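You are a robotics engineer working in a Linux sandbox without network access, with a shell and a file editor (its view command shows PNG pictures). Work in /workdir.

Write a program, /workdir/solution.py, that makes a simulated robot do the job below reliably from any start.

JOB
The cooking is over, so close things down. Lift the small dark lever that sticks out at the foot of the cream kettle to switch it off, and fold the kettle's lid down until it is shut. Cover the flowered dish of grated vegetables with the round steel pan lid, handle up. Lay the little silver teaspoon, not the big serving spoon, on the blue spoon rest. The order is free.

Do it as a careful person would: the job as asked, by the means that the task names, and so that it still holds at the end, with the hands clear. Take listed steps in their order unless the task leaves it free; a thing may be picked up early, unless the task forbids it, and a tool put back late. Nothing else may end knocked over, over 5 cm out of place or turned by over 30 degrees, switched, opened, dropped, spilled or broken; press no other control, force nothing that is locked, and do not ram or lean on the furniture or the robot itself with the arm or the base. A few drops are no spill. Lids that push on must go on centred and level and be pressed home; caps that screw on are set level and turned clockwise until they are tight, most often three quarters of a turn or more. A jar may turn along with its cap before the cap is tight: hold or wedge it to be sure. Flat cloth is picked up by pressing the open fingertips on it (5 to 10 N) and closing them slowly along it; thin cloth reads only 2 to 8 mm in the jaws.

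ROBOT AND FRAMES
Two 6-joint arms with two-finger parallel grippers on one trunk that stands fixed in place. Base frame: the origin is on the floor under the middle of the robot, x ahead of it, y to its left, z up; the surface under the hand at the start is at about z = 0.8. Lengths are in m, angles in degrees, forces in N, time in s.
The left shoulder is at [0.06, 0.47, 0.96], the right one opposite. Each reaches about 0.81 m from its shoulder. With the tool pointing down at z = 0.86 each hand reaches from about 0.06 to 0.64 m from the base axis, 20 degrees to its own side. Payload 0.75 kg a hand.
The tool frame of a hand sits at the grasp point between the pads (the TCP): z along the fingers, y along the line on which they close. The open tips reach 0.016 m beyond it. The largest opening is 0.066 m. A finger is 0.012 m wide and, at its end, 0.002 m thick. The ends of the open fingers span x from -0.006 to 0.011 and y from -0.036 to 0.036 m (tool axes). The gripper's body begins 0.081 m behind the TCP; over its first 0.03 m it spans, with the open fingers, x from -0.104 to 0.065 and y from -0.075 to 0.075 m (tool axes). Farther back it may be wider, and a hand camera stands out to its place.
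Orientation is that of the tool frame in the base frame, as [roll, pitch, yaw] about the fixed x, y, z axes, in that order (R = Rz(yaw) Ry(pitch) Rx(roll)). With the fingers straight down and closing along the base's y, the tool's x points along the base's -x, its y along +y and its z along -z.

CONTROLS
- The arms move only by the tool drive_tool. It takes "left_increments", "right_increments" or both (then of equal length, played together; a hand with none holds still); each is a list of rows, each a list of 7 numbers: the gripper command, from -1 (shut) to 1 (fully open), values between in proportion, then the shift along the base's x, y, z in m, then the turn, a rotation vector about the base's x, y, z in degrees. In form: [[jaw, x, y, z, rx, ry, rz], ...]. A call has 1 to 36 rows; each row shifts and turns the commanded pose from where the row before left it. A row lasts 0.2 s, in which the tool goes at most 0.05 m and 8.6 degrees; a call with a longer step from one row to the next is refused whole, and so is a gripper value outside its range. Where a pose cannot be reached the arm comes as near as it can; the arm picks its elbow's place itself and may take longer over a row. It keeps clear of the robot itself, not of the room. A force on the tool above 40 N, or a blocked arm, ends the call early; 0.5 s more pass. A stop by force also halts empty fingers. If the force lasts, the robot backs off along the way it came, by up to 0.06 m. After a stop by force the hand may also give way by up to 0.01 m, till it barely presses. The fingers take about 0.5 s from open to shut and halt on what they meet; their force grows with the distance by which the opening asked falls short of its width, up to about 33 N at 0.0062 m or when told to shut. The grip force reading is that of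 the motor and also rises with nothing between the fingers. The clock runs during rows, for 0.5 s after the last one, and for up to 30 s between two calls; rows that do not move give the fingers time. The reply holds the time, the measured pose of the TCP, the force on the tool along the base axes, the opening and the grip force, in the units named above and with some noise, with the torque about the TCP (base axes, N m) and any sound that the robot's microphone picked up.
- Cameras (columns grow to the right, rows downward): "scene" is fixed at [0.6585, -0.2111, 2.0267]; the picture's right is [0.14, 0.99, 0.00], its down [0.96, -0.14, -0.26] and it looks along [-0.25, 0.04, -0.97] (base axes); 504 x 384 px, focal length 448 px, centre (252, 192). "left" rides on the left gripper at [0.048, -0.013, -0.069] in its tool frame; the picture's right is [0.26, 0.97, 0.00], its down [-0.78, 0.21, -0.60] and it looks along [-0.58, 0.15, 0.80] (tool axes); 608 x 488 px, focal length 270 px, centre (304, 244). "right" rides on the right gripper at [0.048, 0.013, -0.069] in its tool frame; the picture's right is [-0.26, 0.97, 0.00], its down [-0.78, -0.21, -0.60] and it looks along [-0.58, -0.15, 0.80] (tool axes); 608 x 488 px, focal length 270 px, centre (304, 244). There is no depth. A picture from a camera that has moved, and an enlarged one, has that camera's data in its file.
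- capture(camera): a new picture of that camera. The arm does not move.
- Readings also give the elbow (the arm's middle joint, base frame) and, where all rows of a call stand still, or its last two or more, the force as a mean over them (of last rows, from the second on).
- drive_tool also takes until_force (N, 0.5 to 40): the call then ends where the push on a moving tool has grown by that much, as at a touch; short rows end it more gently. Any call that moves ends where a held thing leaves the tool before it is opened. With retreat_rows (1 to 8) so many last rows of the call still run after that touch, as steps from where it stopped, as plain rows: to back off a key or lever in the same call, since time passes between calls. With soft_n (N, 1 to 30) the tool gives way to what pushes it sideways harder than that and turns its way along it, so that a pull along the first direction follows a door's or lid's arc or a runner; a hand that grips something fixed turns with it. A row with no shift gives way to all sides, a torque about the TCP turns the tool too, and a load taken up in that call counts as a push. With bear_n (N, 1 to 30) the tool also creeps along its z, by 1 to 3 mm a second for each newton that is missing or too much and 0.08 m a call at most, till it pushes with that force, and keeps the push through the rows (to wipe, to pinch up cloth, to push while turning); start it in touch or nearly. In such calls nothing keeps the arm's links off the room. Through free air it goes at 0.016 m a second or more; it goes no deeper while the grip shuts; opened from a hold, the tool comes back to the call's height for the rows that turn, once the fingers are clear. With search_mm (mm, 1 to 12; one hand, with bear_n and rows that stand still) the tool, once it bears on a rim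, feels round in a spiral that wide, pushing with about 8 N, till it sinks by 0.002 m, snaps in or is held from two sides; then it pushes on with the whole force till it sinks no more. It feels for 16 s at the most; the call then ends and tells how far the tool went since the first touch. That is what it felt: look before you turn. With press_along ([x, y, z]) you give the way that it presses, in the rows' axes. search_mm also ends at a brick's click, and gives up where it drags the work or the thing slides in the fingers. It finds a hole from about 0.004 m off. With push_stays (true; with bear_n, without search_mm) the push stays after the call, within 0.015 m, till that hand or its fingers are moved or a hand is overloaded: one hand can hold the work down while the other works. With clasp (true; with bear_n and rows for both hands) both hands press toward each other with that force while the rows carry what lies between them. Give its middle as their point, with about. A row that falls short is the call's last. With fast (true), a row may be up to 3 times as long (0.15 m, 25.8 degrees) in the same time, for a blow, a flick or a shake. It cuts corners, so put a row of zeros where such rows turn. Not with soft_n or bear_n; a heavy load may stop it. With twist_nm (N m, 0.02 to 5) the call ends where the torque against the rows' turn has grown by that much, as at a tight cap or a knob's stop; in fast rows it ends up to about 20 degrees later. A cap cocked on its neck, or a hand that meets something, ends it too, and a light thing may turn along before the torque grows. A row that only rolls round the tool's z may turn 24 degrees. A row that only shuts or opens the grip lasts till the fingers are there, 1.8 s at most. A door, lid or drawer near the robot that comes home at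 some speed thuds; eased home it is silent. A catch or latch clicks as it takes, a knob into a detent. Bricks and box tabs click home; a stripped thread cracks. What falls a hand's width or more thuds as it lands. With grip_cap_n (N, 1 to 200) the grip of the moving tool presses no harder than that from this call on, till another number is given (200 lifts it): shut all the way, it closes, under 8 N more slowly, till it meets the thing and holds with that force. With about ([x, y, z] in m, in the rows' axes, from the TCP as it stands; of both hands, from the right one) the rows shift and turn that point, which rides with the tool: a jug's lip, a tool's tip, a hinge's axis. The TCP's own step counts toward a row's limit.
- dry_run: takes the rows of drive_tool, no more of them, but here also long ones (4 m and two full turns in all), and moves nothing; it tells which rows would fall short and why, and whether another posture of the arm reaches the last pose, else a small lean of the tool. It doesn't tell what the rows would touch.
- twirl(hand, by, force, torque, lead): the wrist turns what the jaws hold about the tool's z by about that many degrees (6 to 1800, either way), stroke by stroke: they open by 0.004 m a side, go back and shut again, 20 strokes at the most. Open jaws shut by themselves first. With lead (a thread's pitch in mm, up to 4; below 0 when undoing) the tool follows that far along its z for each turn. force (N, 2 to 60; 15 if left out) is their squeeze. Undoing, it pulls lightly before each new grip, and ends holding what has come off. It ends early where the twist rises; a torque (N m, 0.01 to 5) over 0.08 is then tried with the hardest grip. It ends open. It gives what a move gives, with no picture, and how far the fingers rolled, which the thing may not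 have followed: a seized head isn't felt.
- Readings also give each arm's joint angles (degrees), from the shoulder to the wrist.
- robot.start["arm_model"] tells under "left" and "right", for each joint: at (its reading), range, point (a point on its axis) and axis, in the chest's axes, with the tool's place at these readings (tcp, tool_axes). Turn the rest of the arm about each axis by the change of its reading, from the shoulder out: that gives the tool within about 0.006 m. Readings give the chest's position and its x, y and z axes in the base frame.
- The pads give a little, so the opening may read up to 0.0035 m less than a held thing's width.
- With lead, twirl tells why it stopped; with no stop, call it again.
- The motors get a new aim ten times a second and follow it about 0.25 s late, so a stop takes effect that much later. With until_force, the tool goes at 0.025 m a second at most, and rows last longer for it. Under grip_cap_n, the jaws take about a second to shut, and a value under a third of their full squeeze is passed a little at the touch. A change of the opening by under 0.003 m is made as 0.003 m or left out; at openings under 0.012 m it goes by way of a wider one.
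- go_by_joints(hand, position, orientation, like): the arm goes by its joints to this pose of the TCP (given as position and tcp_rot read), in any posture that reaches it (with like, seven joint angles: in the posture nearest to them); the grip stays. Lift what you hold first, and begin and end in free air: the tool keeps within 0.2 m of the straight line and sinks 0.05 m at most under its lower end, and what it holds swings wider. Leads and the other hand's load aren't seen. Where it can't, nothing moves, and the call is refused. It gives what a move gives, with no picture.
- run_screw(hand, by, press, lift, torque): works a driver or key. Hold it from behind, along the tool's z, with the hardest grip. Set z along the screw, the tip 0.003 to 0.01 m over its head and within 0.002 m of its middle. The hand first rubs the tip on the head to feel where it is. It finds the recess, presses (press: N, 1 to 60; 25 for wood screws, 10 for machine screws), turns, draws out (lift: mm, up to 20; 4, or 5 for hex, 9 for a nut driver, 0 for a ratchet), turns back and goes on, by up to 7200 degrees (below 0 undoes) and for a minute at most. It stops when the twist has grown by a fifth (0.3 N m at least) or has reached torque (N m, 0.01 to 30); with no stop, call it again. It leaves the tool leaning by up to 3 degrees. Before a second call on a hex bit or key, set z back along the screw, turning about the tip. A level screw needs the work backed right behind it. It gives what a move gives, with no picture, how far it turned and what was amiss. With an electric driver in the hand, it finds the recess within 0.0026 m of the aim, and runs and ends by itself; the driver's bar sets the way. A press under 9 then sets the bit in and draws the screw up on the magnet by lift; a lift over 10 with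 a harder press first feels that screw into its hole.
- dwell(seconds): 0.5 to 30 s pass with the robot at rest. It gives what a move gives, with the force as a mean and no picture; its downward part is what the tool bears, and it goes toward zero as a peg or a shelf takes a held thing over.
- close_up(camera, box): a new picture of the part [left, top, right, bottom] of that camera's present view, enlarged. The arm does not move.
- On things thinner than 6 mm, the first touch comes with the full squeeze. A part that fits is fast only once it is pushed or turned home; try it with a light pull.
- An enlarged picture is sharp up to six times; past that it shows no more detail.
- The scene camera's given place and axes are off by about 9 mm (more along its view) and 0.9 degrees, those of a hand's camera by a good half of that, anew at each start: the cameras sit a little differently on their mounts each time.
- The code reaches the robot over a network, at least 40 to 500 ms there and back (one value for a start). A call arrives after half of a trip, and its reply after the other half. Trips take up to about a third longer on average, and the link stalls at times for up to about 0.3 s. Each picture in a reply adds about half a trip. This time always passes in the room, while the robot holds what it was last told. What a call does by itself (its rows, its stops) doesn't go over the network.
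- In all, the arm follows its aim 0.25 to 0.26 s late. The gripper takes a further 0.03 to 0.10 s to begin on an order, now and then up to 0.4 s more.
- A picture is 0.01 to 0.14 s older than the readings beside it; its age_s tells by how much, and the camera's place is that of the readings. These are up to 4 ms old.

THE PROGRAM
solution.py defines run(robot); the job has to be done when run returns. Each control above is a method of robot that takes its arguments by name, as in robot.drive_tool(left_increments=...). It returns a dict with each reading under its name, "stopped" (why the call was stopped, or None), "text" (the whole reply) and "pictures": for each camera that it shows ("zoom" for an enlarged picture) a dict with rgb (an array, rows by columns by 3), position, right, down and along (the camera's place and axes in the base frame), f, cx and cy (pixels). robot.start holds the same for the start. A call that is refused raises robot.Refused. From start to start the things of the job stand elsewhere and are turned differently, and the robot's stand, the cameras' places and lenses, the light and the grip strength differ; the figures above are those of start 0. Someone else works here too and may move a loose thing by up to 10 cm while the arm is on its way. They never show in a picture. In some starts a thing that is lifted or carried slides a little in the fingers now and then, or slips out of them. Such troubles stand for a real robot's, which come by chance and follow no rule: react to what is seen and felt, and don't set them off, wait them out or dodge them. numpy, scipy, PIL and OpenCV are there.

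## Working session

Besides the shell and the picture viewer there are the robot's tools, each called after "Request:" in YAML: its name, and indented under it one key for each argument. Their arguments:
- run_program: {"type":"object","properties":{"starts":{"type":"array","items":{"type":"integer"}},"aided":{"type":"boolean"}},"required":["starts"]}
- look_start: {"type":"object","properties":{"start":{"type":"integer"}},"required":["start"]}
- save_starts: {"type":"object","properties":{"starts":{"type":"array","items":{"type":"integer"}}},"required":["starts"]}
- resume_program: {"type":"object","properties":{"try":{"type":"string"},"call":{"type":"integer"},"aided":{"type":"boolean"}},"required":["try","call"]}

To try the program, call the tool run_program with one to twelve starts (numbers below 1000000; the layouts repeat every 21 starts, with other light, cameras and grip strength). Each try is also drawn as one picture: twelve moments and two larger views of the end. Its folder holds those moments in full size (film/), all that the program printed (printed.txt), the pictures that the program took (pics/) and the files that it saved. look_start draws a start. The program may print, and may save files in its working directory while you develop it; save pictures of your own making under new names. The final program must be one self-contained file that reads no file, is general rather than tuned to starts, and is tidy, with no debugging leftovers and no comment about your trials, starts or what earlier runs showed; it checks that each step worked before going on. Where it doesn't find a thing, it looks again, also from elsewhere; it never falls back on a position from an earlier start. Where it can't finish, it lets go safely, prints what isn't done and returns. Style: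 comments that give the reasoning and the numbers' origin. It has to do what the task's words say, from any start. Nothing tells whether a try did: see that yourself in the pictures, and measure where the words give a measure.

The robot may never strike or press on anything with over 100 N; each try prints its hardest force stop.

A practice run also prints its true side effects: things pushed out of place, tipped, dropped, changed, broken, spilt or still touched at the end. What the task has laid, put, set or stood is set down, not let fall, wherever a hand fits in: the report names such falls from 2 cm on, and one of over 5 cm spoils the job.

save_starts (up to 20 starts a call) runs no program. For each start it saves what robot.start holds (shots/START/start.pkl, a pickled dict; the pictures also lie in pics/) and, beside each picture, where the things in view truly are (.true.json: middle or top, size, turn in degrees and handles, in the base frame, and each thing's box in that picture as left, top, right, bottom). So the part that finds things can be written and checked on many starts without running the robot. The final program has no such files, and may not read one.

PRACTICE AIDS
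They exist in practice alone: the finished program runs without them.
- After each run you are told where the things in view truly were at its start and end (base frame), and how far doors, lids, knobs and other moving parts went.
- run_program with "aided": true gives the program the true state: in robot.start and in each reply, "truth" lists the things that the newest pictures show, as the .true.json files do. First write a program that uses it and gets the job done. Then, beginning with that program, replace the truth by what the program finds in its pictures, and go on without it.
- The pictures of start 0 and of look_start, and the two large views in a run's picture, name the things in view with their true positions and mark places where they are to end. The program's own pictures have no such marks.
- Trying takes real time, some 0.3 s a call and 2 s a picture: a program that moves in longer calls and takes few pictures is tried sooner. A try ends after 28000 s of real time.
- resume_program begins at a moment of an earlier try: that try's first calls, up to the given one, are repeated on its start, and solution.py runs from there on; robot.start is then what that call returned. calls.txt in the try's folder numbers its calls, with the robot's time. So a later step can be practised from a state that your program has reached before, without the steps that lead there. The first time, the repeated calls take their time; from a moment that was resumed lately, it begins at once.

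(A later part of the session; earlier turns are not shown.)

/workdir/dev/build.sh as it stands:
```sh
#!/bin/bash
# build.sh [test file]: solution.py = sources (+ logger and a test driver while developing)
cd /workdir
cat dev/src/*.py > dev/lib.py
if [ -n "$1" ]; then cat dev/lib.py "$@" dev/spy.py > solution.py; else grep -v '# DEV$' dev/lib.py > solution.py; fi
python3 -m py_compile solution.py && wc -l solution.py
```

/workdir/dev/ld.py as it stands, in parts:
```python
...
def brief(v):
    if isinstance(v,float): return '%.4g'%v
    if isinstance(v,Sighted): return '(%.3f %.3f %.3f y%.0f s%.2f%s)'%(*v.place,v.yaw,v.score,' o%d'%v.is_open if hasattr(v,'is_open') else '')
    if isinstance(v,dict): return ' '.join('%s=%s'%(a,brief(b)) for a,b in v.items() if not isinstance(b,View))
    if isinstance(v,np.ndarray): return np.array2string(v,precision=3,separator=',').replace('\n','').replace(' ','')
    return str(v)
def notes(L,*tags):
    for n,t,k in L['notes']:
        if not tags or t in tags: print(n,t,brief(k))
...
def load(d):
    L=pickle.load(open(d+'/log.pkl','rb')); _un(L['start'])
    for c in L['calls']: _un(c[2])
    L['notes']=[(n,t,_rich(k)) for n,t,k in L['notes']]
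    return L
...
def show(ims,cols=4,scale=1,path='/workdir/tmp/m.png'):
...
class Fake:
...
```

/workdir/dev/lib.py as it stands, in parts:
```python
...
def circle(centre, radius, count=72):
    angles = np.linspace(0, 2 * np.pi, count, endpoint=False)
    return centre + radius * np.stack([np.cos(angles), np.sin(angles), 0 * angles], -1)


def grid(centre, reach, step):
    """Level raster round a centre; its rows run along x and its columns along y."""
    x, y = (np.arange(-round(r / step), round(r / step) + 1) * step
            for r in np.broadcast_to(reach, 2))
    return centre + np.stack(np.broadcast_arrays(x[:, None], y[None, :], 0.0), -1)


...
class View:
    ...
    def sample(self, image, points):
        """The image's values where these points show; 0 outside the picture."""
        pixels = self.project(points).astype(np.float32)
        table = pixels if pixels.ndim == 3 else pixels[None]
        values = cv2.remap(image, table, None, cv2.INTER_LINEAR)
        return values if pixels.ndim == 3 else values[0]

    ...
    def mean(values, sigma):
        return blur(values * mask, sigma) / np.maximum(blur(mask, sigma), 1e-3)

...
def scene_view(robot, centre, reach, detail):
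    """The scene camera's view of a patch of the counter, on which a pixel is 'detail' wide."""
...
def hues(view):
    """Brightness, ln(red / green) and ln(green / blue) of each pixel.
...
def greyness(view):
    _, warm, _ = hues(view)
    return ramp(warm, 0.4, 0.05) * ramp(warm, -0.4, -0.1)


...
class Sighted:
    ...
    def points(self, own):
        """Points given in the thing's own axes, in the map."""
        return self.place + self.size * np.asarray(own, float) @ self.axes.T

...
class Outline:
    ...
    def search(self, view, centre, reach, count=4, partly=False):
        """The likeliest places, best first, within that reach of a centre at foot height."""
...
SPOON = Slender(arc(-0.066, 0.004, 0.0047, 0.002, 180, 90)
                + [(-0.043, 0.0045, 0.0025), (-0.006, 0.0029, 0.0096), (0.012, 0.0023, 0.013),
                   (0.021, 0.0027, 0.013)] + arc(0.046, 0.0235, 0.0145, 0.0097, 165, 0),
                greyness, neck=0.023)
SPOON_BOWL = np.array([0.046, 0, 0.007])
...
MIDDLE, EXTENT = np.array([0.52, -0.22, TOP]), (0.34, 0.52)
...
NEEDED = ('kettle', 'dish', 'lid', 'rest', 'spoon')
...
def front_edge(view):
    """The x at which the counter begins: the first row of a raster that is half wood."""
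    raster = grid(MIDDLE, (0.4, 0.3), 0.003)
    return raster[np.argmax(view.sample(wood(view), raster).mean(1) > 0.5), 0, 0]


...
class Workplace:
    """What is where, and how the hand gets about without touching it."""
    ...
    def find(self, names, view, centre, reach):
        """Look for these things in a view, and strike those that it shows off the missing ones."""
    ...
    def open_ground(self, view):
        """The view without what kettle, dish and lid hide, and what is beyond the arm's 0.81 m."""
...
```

View /workdir/runs/029_start204/film.png

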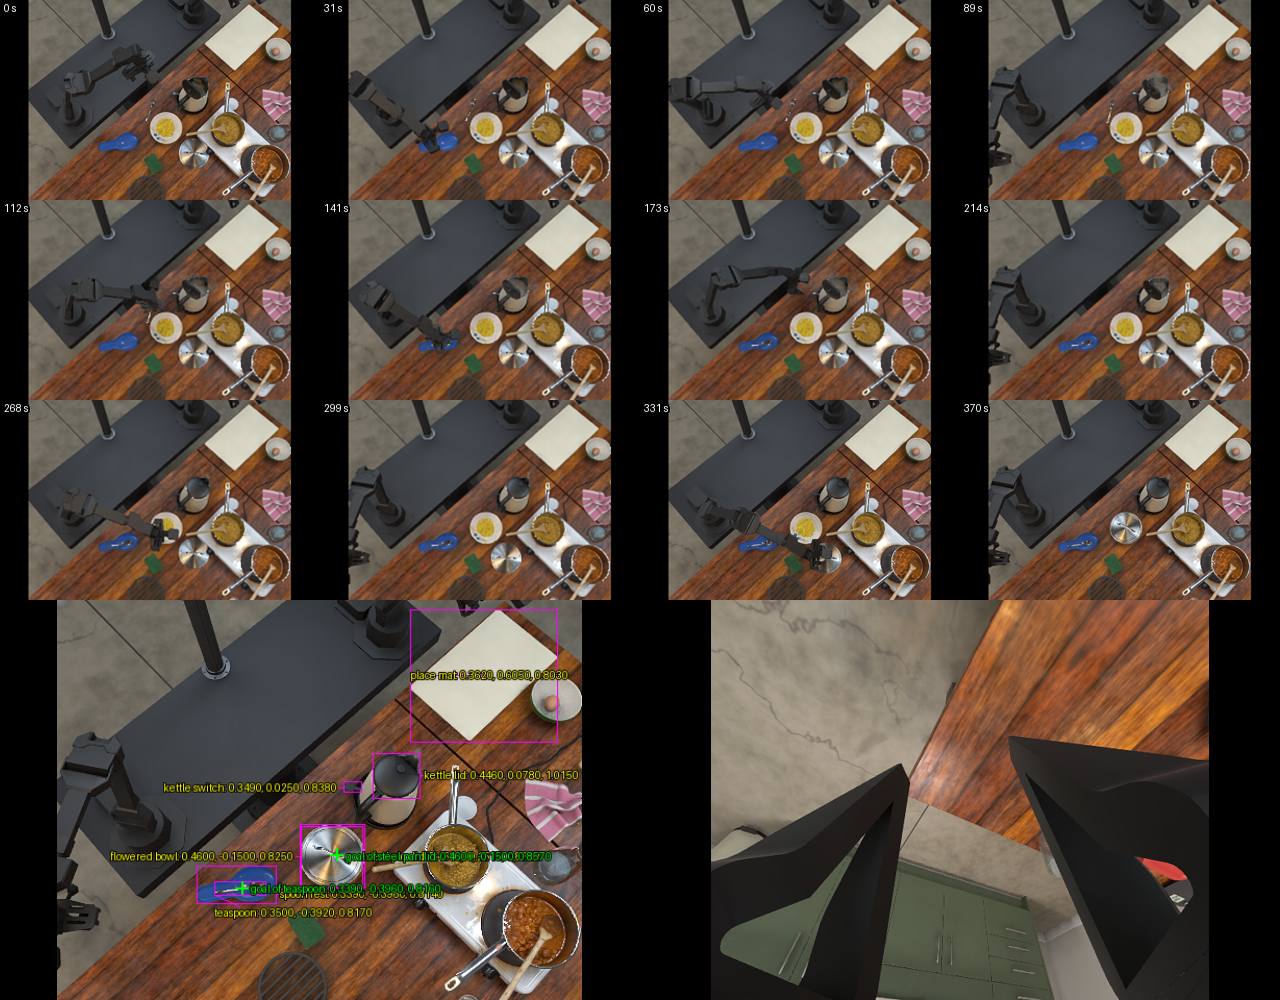

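```bash
cd /workdir && python3 - <<'E'
import sys; sys.path.insert(0,'dev')
from ld import *
L=load('runs/029_start204')
notes(L,'step','trouble','survey','grip','down','over','plan','dish')
E
```

```text
11 survey things=kettle=(0.433 0.078 0.800 y90 s0.75 o1) stirrer=(0.621 -0.054 0.800 y63 s0.87) lid=(0.655 -0.141 0.800 y40 s0.44) spoon=(0.307 -0.142 0.800 y117 s0.63) missing={'dish', 'rest'} errors=[0.,0.,0.,0.,0.,0.,0.,0.,0.,0.,0.,0.,0.,0.,0.,0.]
34 step aim=the teaspoon on the rest
34 plan grip=[0.003,0.,0.004,0.,0.,0.] seat=(0.331 -0.404 0.811 y58 s0.00) across=False spoon=(0.307 -0.142 0.800 y117 s0.63)
46 grip name=spoon opening=0.0045 tip=[0.003,-0.005,0.]
47 trouble t=stopped in row 5 (right hand): the held thing left the tool
59 survey things=kettle=(0.433 0.077 0.800 y90 s0.73 o1) stirrer=(0.621 -0.054 0.800 y63 s0.87) lid=(0.655 -0.141 0.800 y40 s0.44) spoon=(0.316 -0.150 0.800 y123 s0.66) rest=(0.330 -0.405 0.800 y58 s0.76) dish=(0.452 -0.158 0.800 y0 s1.00) missing=set() errors=[0.006,0.006,-0.015,-0.038,-0.027,0.011,-0.02,-0.007,-0.001,-0.001,0.005,-0.001,0.009,-0.002,-0.008,0.]
59 step aim=the teaspoon on the rest
59 plan grip=[0.003,0.,0.004,0.,0.,0.] seat=(0.337 -0.398 0.811 y58 s0.00) across=False spoon=(0.316 -0.150 0.800 y123 s0.66)
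71 grip name=spoon opening=0.0046 tip=[0.003,-0.008,0.]
78 down tip=[-0.001,-0.001,0.001] force=[3.1, -0.3, 8.2]
91 survey things=kettle=(0.433 0.077 0.800 y90 s0.75 o1) stirrer=(0.621 -0.054 0.800 y63 s0.87) lid=(0.655 -0.141 0.800 y40 s0.44) spoon=(0.338 -0.401 0.800 y55 s0.86) rest=(0.329 -0.405 0.800 y58 s0.76) dish=(0.452 -0.158 0.800 y0 s1.00) missing=set() errors=[0.006,0.005,-0.015,-0.038,-0.027,0.011,-0.02,-0.006,-0.001,-0.002,0.005,-0.001,0.01,-0.002,-0.009,0.]
91 step aim=the kettle switched off
91 plan yaw=29.82 lean=50 lamp=[-0.001,-0.002,-0.]
116 survey things=kettle=(0.437 0.079 0.800 y91 s0.67 o1) stirrer=(0.621 -0.054 0.800 y63 s0.87) lid=(0.655 -0.141 0.800 y40 s0.44) spoon=(0.338 -0.401 0.800 y55 s0.86) rest=(0.329 -0.405 0.800 y58 s0.76) dish=(0.452 -0.158 0.800 y0 s1.00) missing=set() errors=[0.006,0.006,-0.014,-0.039,-0.027,0.011,-0.02,-0.006,-0.,-0.001,0.004,-0.001,0.009,-0.002,-0.009,0.001]
116 step aim=the kettle's lid shut
116 plan hand=(-20, 62)
136 survey things=kettle=(0.437 0.077 0.800 y91 s0.56 o0) stirrer=(0.620 -0.056 0.800 y63 s0.85) lid=(0.655 -0.141 0.800 y40 s0.44) spoon=(0.338 -0.401 0.800 y55 s0.87) rest=(0.329 -0.405 0.800 y58 s0.76) dish=(0.452 -0.158 0.800 y0 s1.00) missing=set() errors=[0.006,0.006,-0.014,-0.039,-0.027,0.011,-0.02,-0.006,-0.,-0.001,0.004,-0.001,0.009,-0.002,-0.009,0.001]
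136 step aim=the dish covered
136 plan grip=[0.008,0.001,0.023,44.316,7.814,0.] swing=20 slide=[-0.009,-0.049,0.003]
153 grip name=lid opening=0.0051 tip=[0.,0.001,-0.002]
155 trouble t=stopped in row 5 (right hand): the held thing left the tool
167 survey things=kettle=(0.438 0.077 0.800 y91 s0.55 o0) stirrer=(0.619 -0.057 0.800 y63 s0.85) lid=(0.643 -0.189 0.800 y41 s0.48) spoon=(0.338 -0.401 0.800 y55 s0.86) rest=(0.330 -0.405 0.800 y58 s0.76) dish=(0.452 -0.158 0.800 y0 s1.00) missing=set() errors=[0.007,0.002,-0.009,-0.038,-0.028,0.012,-0.018,-0.006,-0.001,-0.002,0.004,-0.,0.013,-0.002,-0.009,0.001]
167 step aim=the dish covered
167 plan grip=[0.007,0.,0.022,38.,0.,0.] swing=-20 slide=[-0.003,-0.02,0.003]
185 grip name=lid opening=0.0051 tip=[0.001,0.002,0.]
196 over slip=[0.,-0.001,0.] seen=(0.453 -0.160 0.870 y0 s0.52) opening=0.0051
196 dish found=None d=None
198 down tip=[0.,-0.002,0.001] force=[3.1, 3.2, 5.5]
211 survey things=kettle=(0.437 0.077 0.800 y91 s0.52 o0) stirrer=(0.619 -0.057 0.800 y63 s0.85) lid=(0.451 -0.160 0.845 y18 s0.45) spoon=(0.338 -0.401 0.800 y55 s0.86) rest=(0.330 -0.405 0.800 y58 s0.76) dish=(0.454 -0.154 0.800 y0 s0.82) missing=set() errors=[0.007,0.,-0.007,-0.037,-0.029,0.012,-0.018,-0.006,-0.001,-0.003,0.004,-0.,0.014,-0.002,-0.009,0.]
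```

```bash
cd /workdir && dev/build.sh && python3 tmp/unused.py && awk 'length>110' solution.py && grep -niE 'trial|start [0-9]|earlier|run [0-9]|debug|todo|tried|observed|practice' solution.py; md5sum solution.py
```

```text
1913 solution.py
unused ['__init__', '__init__', '__init__', '__init__', '__init__', '__init__', '__init__']
kettle_match unused local {'_stride'}
unused attrs []
[]
441:    trials = MOUNT + np.array(list(itertools.product(offsets, repeat=3)))
442:    pixels, normals = finger_edges(view, trials, opening)
445:    mount = trials[np.argmax(np.mean(np.minimum(outside - inside, 0.7) - 0.5 * inside, 1))]
1281:        self.attempt = 0                      # how often the present step has been tried before
7eee2f0832f6e89d0a6b182cb312e94e  solution.py
```

```bash
cd /workdir && sed -i 's/\btrials\b/mounts/g' dev/src/30_arm.py && dev/build.sh && grep -n 'mounts' solution.py && md5sum solution.py && cp solution.py tmp/final_a.py
```

```text
1913 solution.py
441:    mounts = MOUNT + np.array(list(itertools.product(offsets, repeat=3)))
442:    pixels, normals = finger_edges(view, mounts, opening)
445:    mount = mounts[np.argmax(np.mean(np.minimum(outside - inside, 0.7) - 0.5 * inside, 1))]
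4b9255c838420ef9ca9ce903bce12ae3  solution.py
```

Request:
run_program:
  starts: [1000,1001,1002,1003,1004,1005,1006,1007,1008,1009,1010]

```text
start 1000: the program ran to its end; ended at 206 s after 112 calls; force stops 0; side effects: none; picture: runs/030_start1000/film.png
truly, at the start (base frame, m): kettle switch middle [0.344, 0.025, 0.829], turned to 14.0 degrees (shut 0.0, open 14.0); kettle lid middle [0.441, 0.027, 1.072], turned to 81.7 degrees (shut 0.0, open 82.0); steel pan lid middle [0.66, -0.132, 0.817], turned -90.0 degrees; flowered bowl middle [0.46, -0.15, 0.825], turned -90.0 degrees; teaspoon middle [0.274, -0.156, 0.807], turned -90.0 degrees; spoon rest middle [0.323, -0.422, 0.814], turned -125.0 degrees; place mat middle [0.362, 0.605, 0.803], turned -90.0 degrees
truly, at the end (base frame, m): kettle switch middle [0.349, 0.026, 0.838], turned to 0.0 degrees (shut 0.0, open 14.0); kettle lid middle [0.446, 0.078, 1.015], turned to -0.0 degrees (shut 0.0, open 82.0); steel pan lid middle [0.46, -0.149, 0.862], turned -65.0 degrees; flowered bowl middle [0.46, -0.15, 0.825], turned -90.0 degrees; teaspoon middle [0.311, -0.427, 0.817], turned -126.0 degrees; spoon rest middle [0.323, -0.422, 0.814], turned -125.0 degrees; place mat middle [0.362, 0.605, 0.803], turned -90.0 degrees
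truly, parts that move: kettle switch turns from 0 (shut) to 14 (open) degrees: 14 at the start, -0 to 14 on the way, 0 at the end; kettle lid turns from 0 (shut) to 82 (open) degrees: 81.7 at the start, -0 to 81.9 on the way, -0 at the end; small plate knob turns from 0 (shut) to -250 (open) degrees: -0 at the start, -0 to -0 on the way, -0 at the end; large plate knob turns from 0 (shut) to -250 (open) degrees: -0 at the start, -0 to -0 on the way, -0 at the end

start 1001: the program ran to its end; ended at 398 s after 316 calls; force stops 0; side effects: none; picture: runs/030_start1001/film.png
truly, at the start (base frame, m): kettle switch middle [0.344, 0.025, 0.829], turned to 14.0 degrees (shut 0.0, open 14.0); kettle lid middle [0.441, 0.027, 1.072], turned to 81.7 degrees (shut 0.0, open 82.0); steel pan lid middle [0.66, -0.132, 0.817], turned -90.0 degrees; flowered bowl middle [0.46, -0.15, 0.825], turned -90.0 degrees; teaspoon middle [0.309, -0.144, 0.807], turned -88.0 degrees; spoon rest middle [0.333, -0.383, 0.814], turned -112.0 degrees; place mat middle [0.362, 0.605, 0.803], turned -90.0 degrees; kettle middle [0.44, 0.048, 0.914], turned -90.0 degrees
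truly, at the end (base frame, m): kettle switch middle [0.346, 0.026, 0.838], turned to 0.0 degrees (shut 0.0, open 14.0); kettle lid middle [0.443, 0.078, 1.015], turned to -0.0 degrees (shut 0.0, open 82.0); steel pan lid middle [0.463, -0.151, 0.862], turned -85.0 degrees; flowered bowl middle [0.46, -0.15, 0.825], turned -90.0 degrees; teaspoon middle [0.366, -0.092, 0.807], turned -79.0 degrees; spoon rest middle [0.333, -0.383, 0.814], turned -112.0 degrees; sponge middle [0.55, -0.33, 0.816]; trivet middle [0.635, -0.46, 0.809], turned -90.0 degrees; small plate knob middle [0.711, -0.076, 0.842], turned to -0.0 degrees (shut 0.0, open -250.0); broad wooden spoon middle [0.639, -0.02, 0.973], turned -117.0 degrees; kettle middle [0.443, 0.05, 0.914], turned -90.0 degrees; place mat middle [0.362, 0.605, 0.803], turned -90.0 degrees; kettle base middle [0.44, 0.08, 0.811], turned -90.0 degrees; small saucepan middle [0.648, 0.107, 0.929], turned -90.0 degrees
truly, parts that move: kettle switch turns from 0 (shut) to 14 (open) degrees: 14 at the start, 0 to 14 on the way, 0 at the end; kettle lid turns from 0 (shut) to 82 (open) degrees: 81.7 at the start, -0 to 81.9 on the way, -0 at the end; small plate knob turns from 0 (shut) to -250 (open) degrees: -0 at the start, -0 to -0 on the way, -0 at the end; large plate knob turns from 0 (shut) to -250 (open) degrees: -0 at the start, -0 to -0 on the way, -0 at the end
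the teaspoon on the rest: the spoon is no longer where it was
the teaspoon on the rest: not found: spoon
the teaspoon on the rest: not found: spoon
Not done: the teaspoon on the rest

start 1002: the program ran to its end; ended at 208 s after 116 calls; force stops 0; side effects: none; picture: runs/030_start1002/film.png
truly, at the start (base frame, m): kettle switch middle [0.344, 0.025, 0.829], turned to 14.0 degrees (shut 0.0, open 14.0); kettle lid middle [0.441, 0.027, 1.072], turned to 81.7 degrees (shut 0.0, open 82.0); steel pan lid middle [0.66, -0.132, 0.817], turned -90.0 degrees; flowered bowl middle [0.46, -0.15, 0.825], turned -90.0 degrees; teaspoon middle [0.317, -0.135, 0.807], turned 117.0 degrees; spoon rest middle [0.339, -0.396, 0.814], turned 59.0 degrees; place mat middle [0.362, 0.605, 0.803], turned -90.0 degrees; kettle middle [0.44, 0.048, 0.914], turned -90.0 degrees
truly, at the end (base frame, m): kettle switch middle [0.347, 0.028, 0.838], turned to 0.0 degrees (shut 0.0, open 14.0); kettle lid middle [0.445, 0.079, 1.015], turned to -0.0 degrees (shut 0.0, open 82.0); steel pan lid middle [0.458, -0.151, 0.862], turned -84.0 degrees; flowered bowl middle [0.46, -0.15, 0.825], turned -90.0 degrees; teaspoon middle [0.349, -0.395, 0.817], turned 58.0 degrees; spoon rest middle [0.339, -0.396, 0.814], turned 59.0 degrees; place mat middle [0.362, 0.605, 0.803], turned -90.0 degrees
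truly, parts that move: kettle switch turns from 0 (shut) to 14 (open) degrees: 14 at the start, -0 to 14 on the way, 0 at the end; kettle lid turns from 0 (shut) to 82 (open) degrees: 81.7 at the start, -0 to 81.9 on the way, -0 at the end; small plate knob turns from 0 (shut) to -250 (open) degrees: -0 at the start, -0 to -0 on the way, -0 at the end

start 1003: the program ran to its end; ended at 357 s after 165 calls; force stops 0; side effects: none; picture: runs/030_start1003/film.png
truly, at the start (base frame, m): kettle switch middle [0.344, 0.025, 0.829], turned to 14.0 degrees (shut 0.0, open 14.0); kettle lid middle [0.441, 0.027, 1.072], turned to 81.7 degrees (shut 0.0, open 82.0); steel pan lid middle [0.66, -0.132, 0.817], turned -90.0 degrees; flowered bowl middle [0.46, -0.15, 0.825], turned -90.0 degrees; teaspoon middle [0.306, -0.17, 0.807], turned 80.0 degrees; spoon rest middle [0.354, -0.361, 0.814], turned -1.0 degrees; place mat middle [0.362, 0.605, 0.803], turned -90.0 degrees; kettle middle [0.44, 0.048, 0.914], turned -90.0 degrees
truly, at the end (base frame, m): kettle switch middle [0.348, 0.028, 0.838], turned to 0.0 degrees (shut 0.0, open 14.0); kettle lid middle [0.445, 0.079, 1.015], turned to -0.0 degrees (shut 0.0, open 82.0); steel pan lid middle [0.46, -0.149, 0.862], turned -32.0 degrees; flowered bowl middle [0.46, -0.15, 0.825], turned -90.0 degrees; teaspoon middle [0.362, -0.368, 0.817], turned -1.0 degrees; spoon rest middle [0.354, -0.361, 0.814], turned -1.0 degrees; place mat middle [0.362, 0.605, 0.803], turned -90.0 degrees
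truly, parts that move: kettle switch turns from 0 (shut) to 14 (open) degrees: 14 at the start, -0 to 14 on the way, 0 at the end; kettle lid turns from 0 (shut) to 82 (open) degrees: 81.7 at the start, -0 to 81.8 on the way, -0 at the end; small plate knob turns from 0 (shut) to -250 (open) degrees: -0 at the start, -0 to -0 on the way, -0 at the end; large plate knob turns from 0 (shut) to -250 (open) degrees: -0 at the start, -0 to -0 on the way, -0 at the end
the dish covered: stopped in row 4 (right hand): the held thing left the tool
the dish covered: the lid is no longer where it was

start 1004: the program ran to its end; ended at 216 s after 134 calls; force stops 0; side effects: none; picture: runs/030_start1004/film.png
truly, at the start (base frame, m): kettle switch middle [0.344, -0.025, 0.829], turned to 14.0 degrees (shut 0.0, open 14.0); kettle lid middle [0.441, -0.023, 1.072], turned to 81.7 degrees (shut 0.0, open 82.0); steel pan lid middle [0.66, -0.182, 0.817], turned -90.0 degrees; flowered bowl middle [0.46, -0.2, 0.825], turned -90.0 degrees; teaspoon middle [0.288, -0.199, 0.807], turned -57.0 degrees; spoon rest middle [0.329, -0.42, 0.814], turned -165.0 degrees; place mat middle [0.362, 0.555, 0.803], turned -90.0 degrees; kettle middle [0.44, -0.002, 0.914], turned -90.0 degrees
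truly, at the end (base frame, m): kettle switch middle [0.35, -0.024, 0.838], turned to 0.0 degrees (shut 0.0, open 14.0); kettle lid middle [0.447, 0.029, 1.015], turned to -0.0 degrees (shut 0.0, open 82.0); steel pan lid middle [0.46, -0.2, 0.862], turned -70.0 degrees; flowered bowl middle [0.46, -0.2, 0.825], turned -90.0 degrees; teaspoon middle [0.324, -0.417, 0.817], turned -165.0 degrees; spoon rest middle [0.329, -0.42, 0.814], turned -165.0 degrees; place mat middle [0.362, 0.555, 0.803], turned -90.0 degrees
truly, parts that move: kettle switch turns from 0 (shut) to 14 (open) degrees: 14 at the start, -0 to 14 on the way, 0 at the end; kettle lid turns from 0 (shut) to 82 (open) degrees: 81.7 at the start, -0 to 81.8 on the way, -0 at the end; small plate knob turns from 0 (shut) to -250 (open) degrees: -0 at the start, -0 to -0 on the way, -0 at the end; large plate knob turns from 0 (shut) to -250 (open) degrees: -0 at the start, -0 to -0 on the way, -0 at the end

start 1005: the program ran to its end; ended at 305 s after 181 calls; force stops 0; side effects: none; picture: runs/030_start1005/film.png
truly, at the start (base frame, m): kettle switch middle [0.344, -0.025, 0.829], turned to 14.0 degrees (shut 0.0, open 14.0); kettle lid middle [0.441, -0.023, 1.072], turned to 81.7 degrees (shut 0.0, open 82.0); steel pan lid middle [0.66, -0.182, 0.817], turned -90.0 degrees; flowered bowl middle [0.46, -0.2, 0.825], turned -90.0 degrees; teaspoon middle [0.297, -0.15, 0.807], turned 54.0 degrees; spoon rest middle [0.282, -0.382, 0.814], turned 101.0 degrees; place mat middle [0.362, 0.555, 0.803], turned -90.0 degrees; kettle middle [0.44, -0.002, 0.914], turned -90.0 degrees
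truly, at the end (base frame, m): kettle switch middle [0.345, -0.023, 0.838], turned to 0.0 degrees (shut 0.0, open 14.0); kettle lid middle [0.443, 0.028, 1.015], turned to -0.0 degrees (shut 0.0, open 82.0); steel pan lid middle [0.46, -0.201, 0.862], turned -86.0 degrees; flowered bowl middle [0.46, -0.2, 0.825], turned -90.0 degrees; teaspoon middle [0.285, -0.374, 0.818], turned 101.0 degrees; spoon rest middle [0.282, -0.382, 0.814], turned 102.0 degrees; place mat middle [0.362, 0.555, 0.803], turned -90.0 degrees
truly, parts that move: kettle switch turns from 0 (shut) to 14 (open) degrees: 14 at the start, 0 to 14 on the way, 0 at the end; kettle lid turns from 0 (shut) to 82 (open) degrees: 81.7 at the start, -0 to 81.9 on the way, -0 at the end; small plate knob turns from 0 (shut) to -250 (open) degrees: -0 at the start, -0 to -0 on the way, -0 at the end; large plate knob turns from 0 (shut) to -250 (open) degrees: -0 at the start, -0 to -0 on the way, -0 at the end
the teaspoon on the rest: stopped in row 7 (right hand): the held thing left the tool
the dish covered: stopped in row 4 (right hand): the held thing left the tool

start 1006: the program ran to its end; ended at 277 s after 133 calls; force stops 0; side effects: none; picture: runs/030_start1006/film.png
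truly, at the start (base frame, m): kettle switch middle [0.344, 0.025, 0.829], turned to 14.0 degrees (shut 0.0, open 14.0); kettle lid middle [0.441, 0.027, 1.072], turned to 81.7 degrees (shut 0.0, open 82.0); steel pan lid middle [0.66, -0.132, 0.817], turned -90.0 degrees; flowered bowl middle [0.458, -0.166, 0.825], turned 178.0 degrees; teaspoon middle [0.295, -0.074, 0.807], turned 100.0 degrees; spoon rest middle [0.366, -0.416, 0.814], turned 174.0 degrees; place mat middle [0.362, 0.605, 0.803], turned -90.0 degrees; kettle middle [0.44, 0.048, 0.914], turned -90.0 degrees
truly, at the end (base frame, m): kettle switch middle [0.348, 0.027, 0.838], turned to 0.0 degrees (shut 0.0, open 14.0); kettle lid middle [0.446, 0.079, 1.015], turned to -0.0 degrees (shut 0.0, open 82.0); steel pan lid middle [0.458, -0.167, 0.862], turned -66.0 degrees; flowered bowl middle [0.458, -0.166, 0.825], turned 178.0 degrees; teaspoon middle [0.356, -0.407, 0.817], turned 173.0 degrees; spoon rest middle [0.366, -0.416, 0.814], turned 174.0 degrees; place mat middle [0.362, 0.605, 0.803], turned -90.0 degrees
truly, parts that move: kettle switch turns from 0 (shut) to 14 (open) degrees: 14 at the start, -0 to 14 on the way, 0 at the end; kettle lid turns from 0 (shut) to 82 (open) degrees: 81.7 at the start, -0 to 81.9 on the way, -0 at the end; small plate knob turns from 0 (shut) to -250 (open) degrees: -0 at the start, -0 to -0 on the way, -0 at the end; large plate knob turns from 0 (shut) to -250 (open) degrees: -0 at the start, -0 to -0 on the way, -0 at the end

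start 1007: the program ran to its end; ended at 220 s after 119 calls; force stops 0; side effects: none; picture: runs/030_start1007/film.png
truly, at the start (base frame, m): kettle switch middle [0.344, 0.025, 0.829], turned to 14.0 degrees (shut 0.0, open 14.0); kettle lid middle [0.441, 0.027, 1.072], turned to 81.7 degrees (shut 0.0, open 82.0); steel pan lid middle [0.66, -0.132, 0.817], turned -90.0 degrees; flowered bowl middle [0.46, -0.15, 0.825], turned -90.0 degrees; teaspoon middle [0.265, -0.093, 0.807], turned -117.0 degrees; spoon rest middle [0.315, -0.442, 0.814], turned 33.0 degrees; place mat middle [0.362, 0.605, 0.803], turned -90.0 degrees; kettle middle [0.44, 0.048, 0.914], turned -90.0 degrees
truly, at the end (base frame, m): kettle switch middle [0.351, 0.026, 0.838], turned to 0.0 degrees (shut 0.0, open 14.0); kettle lid middle [0.448, 0.079, 1.015], turned to -0.0 degrees (shut 0.0, open 82.0); steel pan lid middle [0.46, -0.149, 0.862], turned -68.0 degrees; flowered bowl middle [0.46, -0.15, 0.825], turned -90.0 degrees; teaspoon middle [0.326, -0.442, 0.817], turned 32.0 degrees; spoon rest middle [0.315, -0.442, 0.814], turned 33.0 degrees; place mat middle [0.362, 0.605, 0.803], turned -90.0 degrees
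truly, parts that move: kettle switch turns from 0 (shut) to 14 (open) degrees: 14 at the start, -0 to 14 on the way, 0 at the end; kettle lid turns from 0 (shut) to 82 (open) degrees: 81.7 at the start, -0 to 81.8 on the way, -0 at the end; small plate knob turns from 0 (shut) to -250 (open) degrees: -0 at the start, -0 to -0 on the way, -0 at the end; large plate knob turns from 0 (shut) to -250 (open) degrees: -0 at the start, -0 to -0 on the way, -0 at the end

start 1008: the program ran to its end; ended at 203 s after 110 calls; force stops 0; side effects: none; picture: runs/030_start1008/film.png
truly, at the start (base frame, m): kettle switch middle [0.344, -0.025, 0.829], turned to 14.0 degrees (shut 0.0, open 14.0); kettle lid middle [0.441, -0.023, 1.072], turned to 81.7 degrees (shut 0.0, open 82.0); steel pan lid middle [0.66, -0.182, 0.817], turned -90.0 degrees; flowered bowl middle [0.46, -0.2, 0.825], turned -90.0 degrees; teaspoon middle [0.281, -0.203, 0.807], turned -123.0 degrees; spoon rest middle [0.349, -0.418, 0.814], turned -77.0 degrees; place mat middle [0.362, 0.555, 0.803], turned -90.0 degrees; kettle middle [0.44, -0.002, 0.914], turned -90.0 degrees
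truly, at the end (base frame, m): kettle switch middle [0.346, -0.022, 0.838], turned to 0.0 degrees (shut 0.0, open 14.0); kettle lid middle [0.444, 0.029, 1.015], turned to -0.0 degrees (shut 0.0, open 82.0); steel pan lid middle [0.46, -0.2, 0.862], turned -71.0 degrees; flowered bowl middle [0.46, -0.2, 0.825], turned -90.0 degrees; teaspoon middle [0.344, -0.427, 0.817], turned -77.0 degrees; spoon rest middle [0.349, -0.418, 0.814], turned -77.0 degrees; place mat middle [0.362, 0.555, 0.803], turned -90.0 degrees
truly, parts that move: kettle switch turns from 0 (shut) to 14 (open) degrees: 14 at the start, 0 to 14 on the way, 0 at the end; kettle lid turns from 0 (shut) to 82 (open) degrees: 81.7 at the start, -0 to 81.8 on the way, -0 at the end; small plate knob turns from 0 (shut) to -250 (open) degrees: -0 at the start, -0 to -0 on the way, -0 at the end; large plate knob turns from 0 (shut) to -250 (open) degrees: -0 at the start, -0 to -0 on the way, -0 at the end

start 1009: the program ran to its end; ended at 221 s after 120 calls; force stops 0; side effects: none; picture: runs/030_start1009/film.png
truly, at the start (base frame, m): kettle switch middle [0.344, 0.075, 0.829], turned to 14.0 degrees (shut 0.0, open 14.0); kettle lid middle [0.441, 0.077, 1.072], turned to 81.7 degrees (shut 0.0, open 82.0); steel pan lid middle [0.66, -0.082, 0.817], turned -90.0 degrees; flowered bowl middle [0.426, -0.12, 0.825], turned 92.0 degrees; teaspoon middle [0.294, -0.045, 0.807], turned -83.0 degrees; spoon rest middle [0.369, -0.384, 0.814], turned 138.0 degrees; kettle middle [0.44, 0.098, 0.914], turned -90.0 degrees; place mat middle [0.362, 0.655, 0.803], turned -90.0 degrees
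truly, at the end (base frame, m): kettle switch middle [0.348, 0.076, 0.838], turned to 0.0 degrees (shut 0.0, open 14.0); kettle lid middle [0.445, 0.128, 1.015], turned to -0.0 degrees (shut 0.0, open 82.0); steel pan lid middle [0.427, -0.12, 0.862], turned -66.0 degrees; flowered bowl middle [0.426, -0.12, 0.825], turned 92.0 degrees; teaspoon middle [0.366, -0.372, 0.817], turned 138.0 degrees; spoon rest middle [0.369, -0.384, 0.814], turned 138.0 degrees; place mat middle [0.362, 0.655, 0.803], turned -90.0 degrees
truly, parts that move: kettle switch turns from 0 (shut) to 14 (open) degrees: 14 at the start, -0 to 14 on the way, 0 at the end; kettle lid turns from 0 (shut) to 82 (open) degrees: 81.7 at the start, -0 to 81.9 on the way, -0 at the end; small plate knob turns from 0 (shut) to -250 (open) degrees: -0 at the start, -0 to -0 on the way, -0 at the end; utensil drawer slides from 0 (shut) to 330 (open) mm: 0 at the start, 0 to 0 on the way, 0 at the end; large plate knob turns from 0 (shut) to -250 (open) degrees: -0 at the start, -0 to -0 on the way, -0 at the end

start 1010: the program ran to its end; ended at 248 s after 117 calls; force stops 0; side effects: none; picture: runs/030_start1010/film.png
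truly, at the start (base frame, m): kettle switch middle [0.344, 0.075, 0.829], turned to 14.0 degrees (shut 0.0, open 14.0); kettle lid middle [0.441, 0.077, 1.072], turned to 81.7 degrees (shut 0.0, open 82.0); steel pan lid middle [0.66, -0.082, 0.817], turned -90.0 degrees; flowered bowl middle [0.46, -0.1, 0.825], turned -90.0 degrees; teaspoon middle [0.299, -0.051, 0.807], turned 111.0 degrees; spoon rest middle [0.39, -0.357, 0.814], turned -77.0 degrees; place mat middle [0.362, 0.655, 0.803], turned -90.0 degrees
truly, at the end (base frame, m): kettle switch middle [0.349, 0.076, 0.838], turned to 0.0 degrees (shut 0.0, open 14.0); kettle lid middle [0.446, 0.128, 1.015], turned to -0.0 degrees (shut 0.0, open 82.0); steel pan lid middle [0.46, -0.101, 0.862], turned -83.0 degrees; flowered bowl middle [0.46, -0.1, 0.825], turned -90.0 degrees; teaspoon middle [0.385, -0.368, 0.817], turned -78.0 degrees; spoon rest middle [0.39, -0.357, 0.814], turned -76.0 degrees; place mat middle [0.362, 0.655, 0.803], turned -90.0 degrees
truly, parts that move: kettle switch turns from 0 (shut) to 14 (open) degrees: 14 at the start, -0 to 14 on the way, 0 at the end; kettle lid turns from 0 (shut) to 82 (open) degrees: 81.7 at the start, -0 to 81.9 on the way, -0 at the end; small plate knob turns from 0 (shut) to -250 (open) degrees: -0 at the start, -0 to -0 on the way, -0 at the end; utensil drawer slides from 0 (shut) to 330 (open) mm: 0 at the start, 0 to 0 on the way, 0 at the end; large plate knob turns from 0 (shut) to -250 (open) degrees: -0 at the start, -0 to -0 on the way, -0 at the end
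```

View /workdir/runs/030_start1001/film.png

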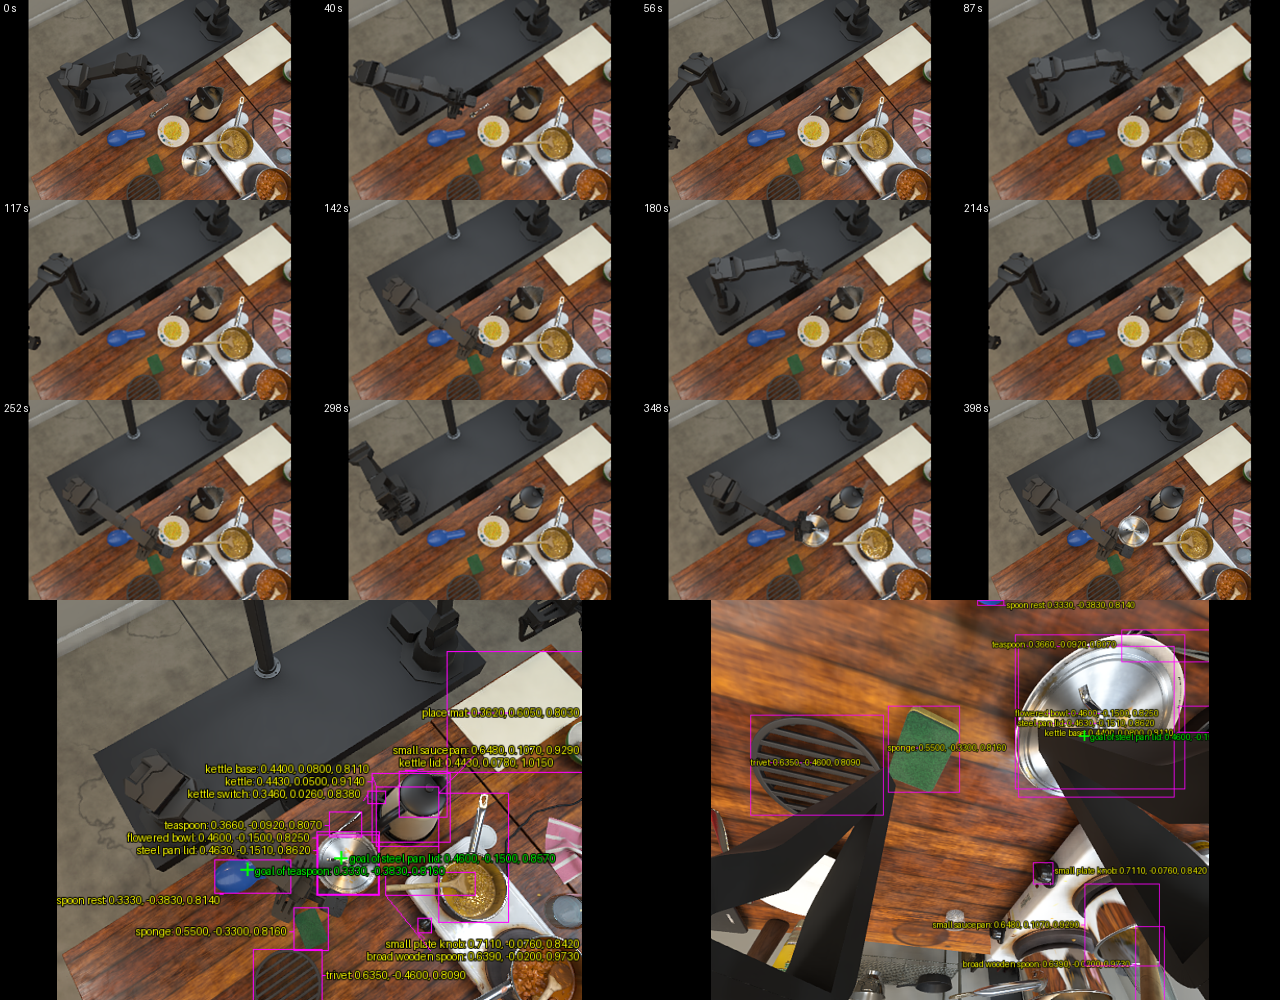

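```bash
cd /workdir && ls runs/030_start1001; ls runs/030_start1001/pics | head -100 | tr '\n' ' '; ls runs/030_start1001/pics | wc -l; head -70 runs/030_start1001/calls.txt | cut -c1-160
```

```text
calls.txt
film
film.png
pics
printed.txt
solution.py
000_left.json 000_left.png 000_right.json 000_right.png 000_scene.json 000_scene.png 002_scene.json 002_scene.png 003_zoom.json 003_zoom.png 004_zoom.json 004_zoom.png 005_zoom.json 005_zoom.png 006_zoom.json 006_zoom.png 007_zoom.json 007_zoom.png 008_zoom.json 008_zoom.png 009_zoom.json 009_zoom.png 010_zoom.json 010_zoom.png 011_zoom.json 011_zoom.png 014_right.json 014_right.png 016_right.json 016_right.png 019_right.json 019_right.png 021_right.json 021_right.png 026_right.json 026_right.png 031_right.json 031_right.png 035_scene.json 035_scene.png 036_zoom.json 036_zoom.png 037_zoom.json 037_zoom.png 038_zoom.json 038_zoom.png 039_zoom.json 039_zoom.png 040_zoom.json 040_zoom.png 041_zoom.json 041_zoom.png 042_zoom.json 042_zoom.png 043_zoom.json 043_zoom.png 044_zoom.json 044_zoom.png 048_right.json 048_right.png 049_right.json 049_right.png 050_zoom.json 050_zoom.png 051_zoom.json 051_zoom.png 052_zoom.json 052_zoom.png 054_zoom.json 054_zoom.png 056_right.json 056_right.png 057_right.json 057_right.png 059_zoom.json 059_zoom.png 060_zoom.json 060_zoom.png 061_zoom.json 061_zoom.png 062_zoom.json 062_zoom.png 065_right.json 065_right.png 066_right.json 066_right.png 067_zoom.json 067_zoom.png 068_zoom.json 068_zoom.png 069_zoom.json 069_zoom.png 070_zoom.json 070_zoom.png 073_right.json 073_right.png 074_right.json 074_right.png 075_zoom.json 075_zoom.png 474
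1 3.8 s drive_tool
2 3.9 s capture
3 4.4 s close_up
4 4.8 s close_up
5 5.1 s close_up
6 5.5 s close_up
7 5.8 s close_up
8 6.1 s close_up
9 6.5 s close_up
10 6.9 s close_up
11 7.2 s close_up
12 20.7 s drive_tool
13 20.8 s capture
14 24.6 s drive_tool
15 24.7 s capture
16 30.8 s drive_tool
17 30.9 s capture
18 33.3 s drive_tool
19 33.4 s capture
20 39.5 s drive_tool
21 42.2 s drive_tool
22 43.2 s drive_tool
23 43.3 s capture
24 45.1 s drive_tool
25 46.8 s drive_tool
26 47.7 s drive_tool
27 47.8 s capture
28 49.9 s drive_tool
29 55.5 s drive_tool
30 55.6 s capture
31 55.9 s close_up
32 56.3 s close_up
33 56.6 s close_up
34 57.0 s close_up
35 57.4 s close_up
36 57.8 s close_up
37 58.1 s close_up
38 58.5 s close_up
39 58.9 s close_up
40 71.0 s drive_tool
41 73.7 s drive_tool
42 73.8 s capture
43 74.9 s capture
44 75.3 s close_up
45 75.7 s close_up
46 76.1 s close_up
47 76.5 s close_up
48 80.6 s drive_tool
49 80.7 s capture
50 81.7 s capture
51 82.0 s close_up
52 82.4 s close_up
53 82.9 s close_up
54 83.3 s close_up
55 87.2 s drive_tool
56 87.3 s capture
57 88.3 s capture
58 88.6 s close_up
59 89.2 s close_up
60 89.5 s close_up
61 89.9 s close_up
62 95.2 s drive_tool
63 95.3 s capture
64 96.3 s capture
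65 96.7 s close_up
66 97.1 s close_up
67 97.4 s close_up
68 97.8 s close_up
69 103.8 s drive_tool
70 103.9 s capture
```

```bash
cd /workdir && cat runs/030_start1001/pics/035_scene.json | head -c 900; echo; cat runs/030_start1001/pics/036_zoom.json | head -c 900; echo; cat > dev/rp.py <<'E'
"""replay of pictures saved by a clean run"""
import json,glob,re
from ld import *
def picture(f):
    j=json.load(open(f[:-4]+'.json')); return j,cv2.imread(f)[...,::-1].copy()
E
ls tmp | tr '\n' ' '
```

```text
{"position": [0.5857, -0.307, 1.9975], "right": [0.5666, 0.824, 0.0], "down": [0.7864, -0.5408, -0.2986], "along": [-0.246, 0.1692, -0.9544], "f": 402.1, "cx": 252.0, "cy": 192.0, "age_s": 0.087}
{"position": [0.5857, -0.307, 1.9975], "right": [0.5666, 0.824, 0.0], "down": [0.7864, -0.5408, -0.2986], "along": [-0.246, 0.1692, -0.9544], "f": 1095.1, "cx": 552.9, "cy": 239.7, "age_s": 0.08}
a.py a1.py a2.py a3.py a4.py a5.py a6.py a7.py b.py b1.py b2.py b3.py b4.py b5.py b6.py b7.py c1.py c2.py c3.py col.npy e1.py e10.py e2.py e3.py e4.py e5.py e6.py e7.py e8.py e9.py ed.py f2.py f3.py feas.py feas_lid.pkl feas_spoon.pkl final_a.py fing.py k1.py k2.py k3.py k4.py k5.py k6.py kc.py kn.py kt.py lamp.pkl ls.py ls2.py lv.py lv2.py m.png m2.png m3.png mounts.pkl o.txt reg0.pkl reg2.pkl reg3.pkl res.pkl sc0.png sc12.png sc18.png sc6.png shape.py sp.py sp2.pkl sp2.py sp3.py src_before_lid surveys.pkl surveys2.pkl tidy1.py unused.py v.py 
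```

```bash
cd /workdir && cat > dev/rp.py <<'E'
"""replay of pictures saved by a clean run"""
import json,glob,re,os
from ld import *
def picture(f):
    j=json.load(open(f[:-4]+'.json')); j['rgb']=cv2.imread(f)[...,::-1].copy(); return j
class Replay:
    def __init__(s,d,n):
        fs=sorted(glob.glob(d+'/pics/*.png')); s.fs=[f for f in fs if int(os.path.basename(f)[:3])>=n]
    def capture(s,camera): return {'pictures':{camera:picture(s.fs.pop(0))}}
    def close_up(s,camera,box): return {'pictures':{'zoom':picture(s.fs.pop(0))}}
def surveys(d):
    fs=sorted(glob.glob(d+'/pics/*.png')); out=[]
    for i,f in enumerate(fs):
        if f.endswith('scene.png') and not os.path.basename(f).startswith('000'):
            k=0
            while i+1+k<len(fs) and fs[i+1+k].endswith('zoom.png'): k+=1
            if k>=5: out.append(int(os.path.basename(f)[:3]))
    return out
def survey_view(d,n): return scene_view(Replay(d,n),MIDDLE,EXTENT,0.0011)
def place_for(view,start=None):
    start=start or pickle.load(open('/workdir/shots/200/start.pkl','rb'))
    w=Workplace(Fake(start)); w.view=view; w.edge=front_edge(view); w.find(set(NEEDED)|{'stirrer'},view,MIDDLE,EXTENT); return w
def spoon_parts(view,found):
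    bright, grey = hues(view)[0], greyness(view)
    bowl = np.vstack([circle(SPOON_BOWL, r, 30) for r in (0.003, 0.006, 0.009, 0.011)])
    for s in found:
        tone, hl = np.percentile(view.sample(bright, s.points(bowl)), [50, 95]) + 1
        print('  ',brief(s),'grey %.2f hl %.0f tone %.0f ratio %.2f'%(view.sample(grey, s.points(bowl)).mean(),hl,tone,hl/tone))
E
cat > tmp/r1.py <<'E'
import sys; sys.path.insert(0,'dev')
from rp import *
d='runs/030_start1001'
ns=surveys(d); print(ns)
ims=[]
for n in ns[:3]:
    v=survey_view(d,n); w=place_for(v); print(n,brief(w.things),w.missing)
    g=w.open_ground(v)
    spoon_parts(g,SPOON.search(g,MIDDLE,EXTENT,8))
    r=grid(np.array([0.35,-0.11,0.805]),0.11,0.0005)
    ims+= [v.sample(v.rgb,r), v.sample(v.rgb*g.free[...,None],r), 255*v.sample(greyness(v),r)]
show(ims,3,1)
E
python3 tmp/r1.py
```

```text
[2, 35, 81, 125, 183, 237, 307]
2 kettle=(0.461 0.090 0.800 y89 s0.77 o1) dish=(0.479 -0.142 0.800 y0 s1.00) stirrer=(0.644 -0.043 0.800 y62 s0.81) lid=(0.679 -0.127 0.800 y41 s0.46) rest=(0.351 -0.373 0.800 y247 s0.91) spoon=(0.330 -0.134 0.800 y272 s0.70) set()
   (0.330 -0.134 0.800 y272 s0.70) grey 0.95 hl 215 tone 124 ratio 1.73
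   (0.330 -0.134 0.800 y272 s0.70) grey 0.95 hl 215 tone 124 ratio 1.73
   (0.330 -0.134 0.800 y272 s0.70) grey 0.95 hl 215 tone 124 ratio 1.73
   (0.625 -0.468 0.800 y263 s0.44) grey 0.27 hl 84 tone 76 ratio 1.10
   (0.587 -0.430 0.800 y261 s0.39) grey 0.38 hl 86 tone 71 ratio 1.21
   (0.330 -0.136 0.800 y90 s0.34) grey 0.70 hl 192 tone 120 ratio 1.60
   (0.330 -0.136 0.800 y91 s0.34) grey 0.70 hl 198 tone 119 ratio 1.66
   (0.330 -0.136 0.800 y91 s0.34) grey 0.70 hl 197 tone 119 ratio 1.65
35 kettle=(0.462 0.090 0.800 y90 s0.77 o1) dish=(0.479 -0.142 0.800 y0 s0.98) stirrer=(0.644 -0.043 0.800 y62 s0.81) lid=(0.679 -0.127 0.800 y41 s0.47) rest=(0.351 -0.373 0.800 y247 s0.91) {'spoon'}
   (0.625 -0.467 0.800 y263 s0.44) grey 0.27 hl 84 tone 76 ratio 1.10
   (0.385 -0.048 0.800 y287 s0.40) grey 0.77 hl 222 tone 196 ratio 1.13
   (0.587 -0.430 0.800 y261 s0.39) grey 0.38 hl 85 tone 71 ratio 1.21
   (0.586 -0.473 0.800 y97 s0.36) grey 0.32 hl 101 tone 87 ratio 1.16
   (0.387 -0.056 0.800 y286 s0.35) grey 0.89 hl 222 tone 216 ratio 1.03
   (0.383 -0.057 0.800 y96 s0.34) grey 0.24 hl 156 tone 99 ratio 1.57
   (0.384 -0.058 0.800 y97 s0.34) grey 0.26 hl 155 tone 100 ratio 1.55
   (0.386 -0.075 0.800 y97 s0.29) grey 0.73 hl 215 tone 104 ratio 2.06
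81 kettle=(0.462 0.089 0.800 y89 s0.73 o1) dish=(0.479 -0.142 0.800 y0 s0.98) stirrer=(0.644 -0.043 0.800 y62 s0.81) lid=(0.679 -0.127 0.800 y41 s0.47) rest=(0.351 -0.373 0.800 y247 s0.91) {'spoon'}
   (0.625 -0.467 0.800 y263 s0.44) grey 0.27 hl 84 tone 77 ratio 1.09
   (0.587 -0.430 0.800 y261 s0.39) grey 0.39 hl 85 tone 70 ratio 1.21
   (0.386 -0.047 0.800 y288 s0.38) grey 0.75 hl 221 tone 200 ratio 1.10
   (0.586 -0.474 0.800 y97 s0.36) grey 0.32 hl 101 tone 87 ratio 1.16
   (0.387 -0.056 0.800 y286 s0.35) grey 0.89 hl 222 tone 216 ratio 1.03
   (0.384 -0.061 0.800 y97 s0.33) grey 0.38 hl 204 tone 99 ratio 2.06
   (0.385 -0.071 0.800 y97 s0.32) grey 0.68 hl 216 tone 101 ratio 2.14
   (0.386 -0.075 0.800 y97 s0.29) grey 0.73 hl 215 tone 105 ratio 2.04
```

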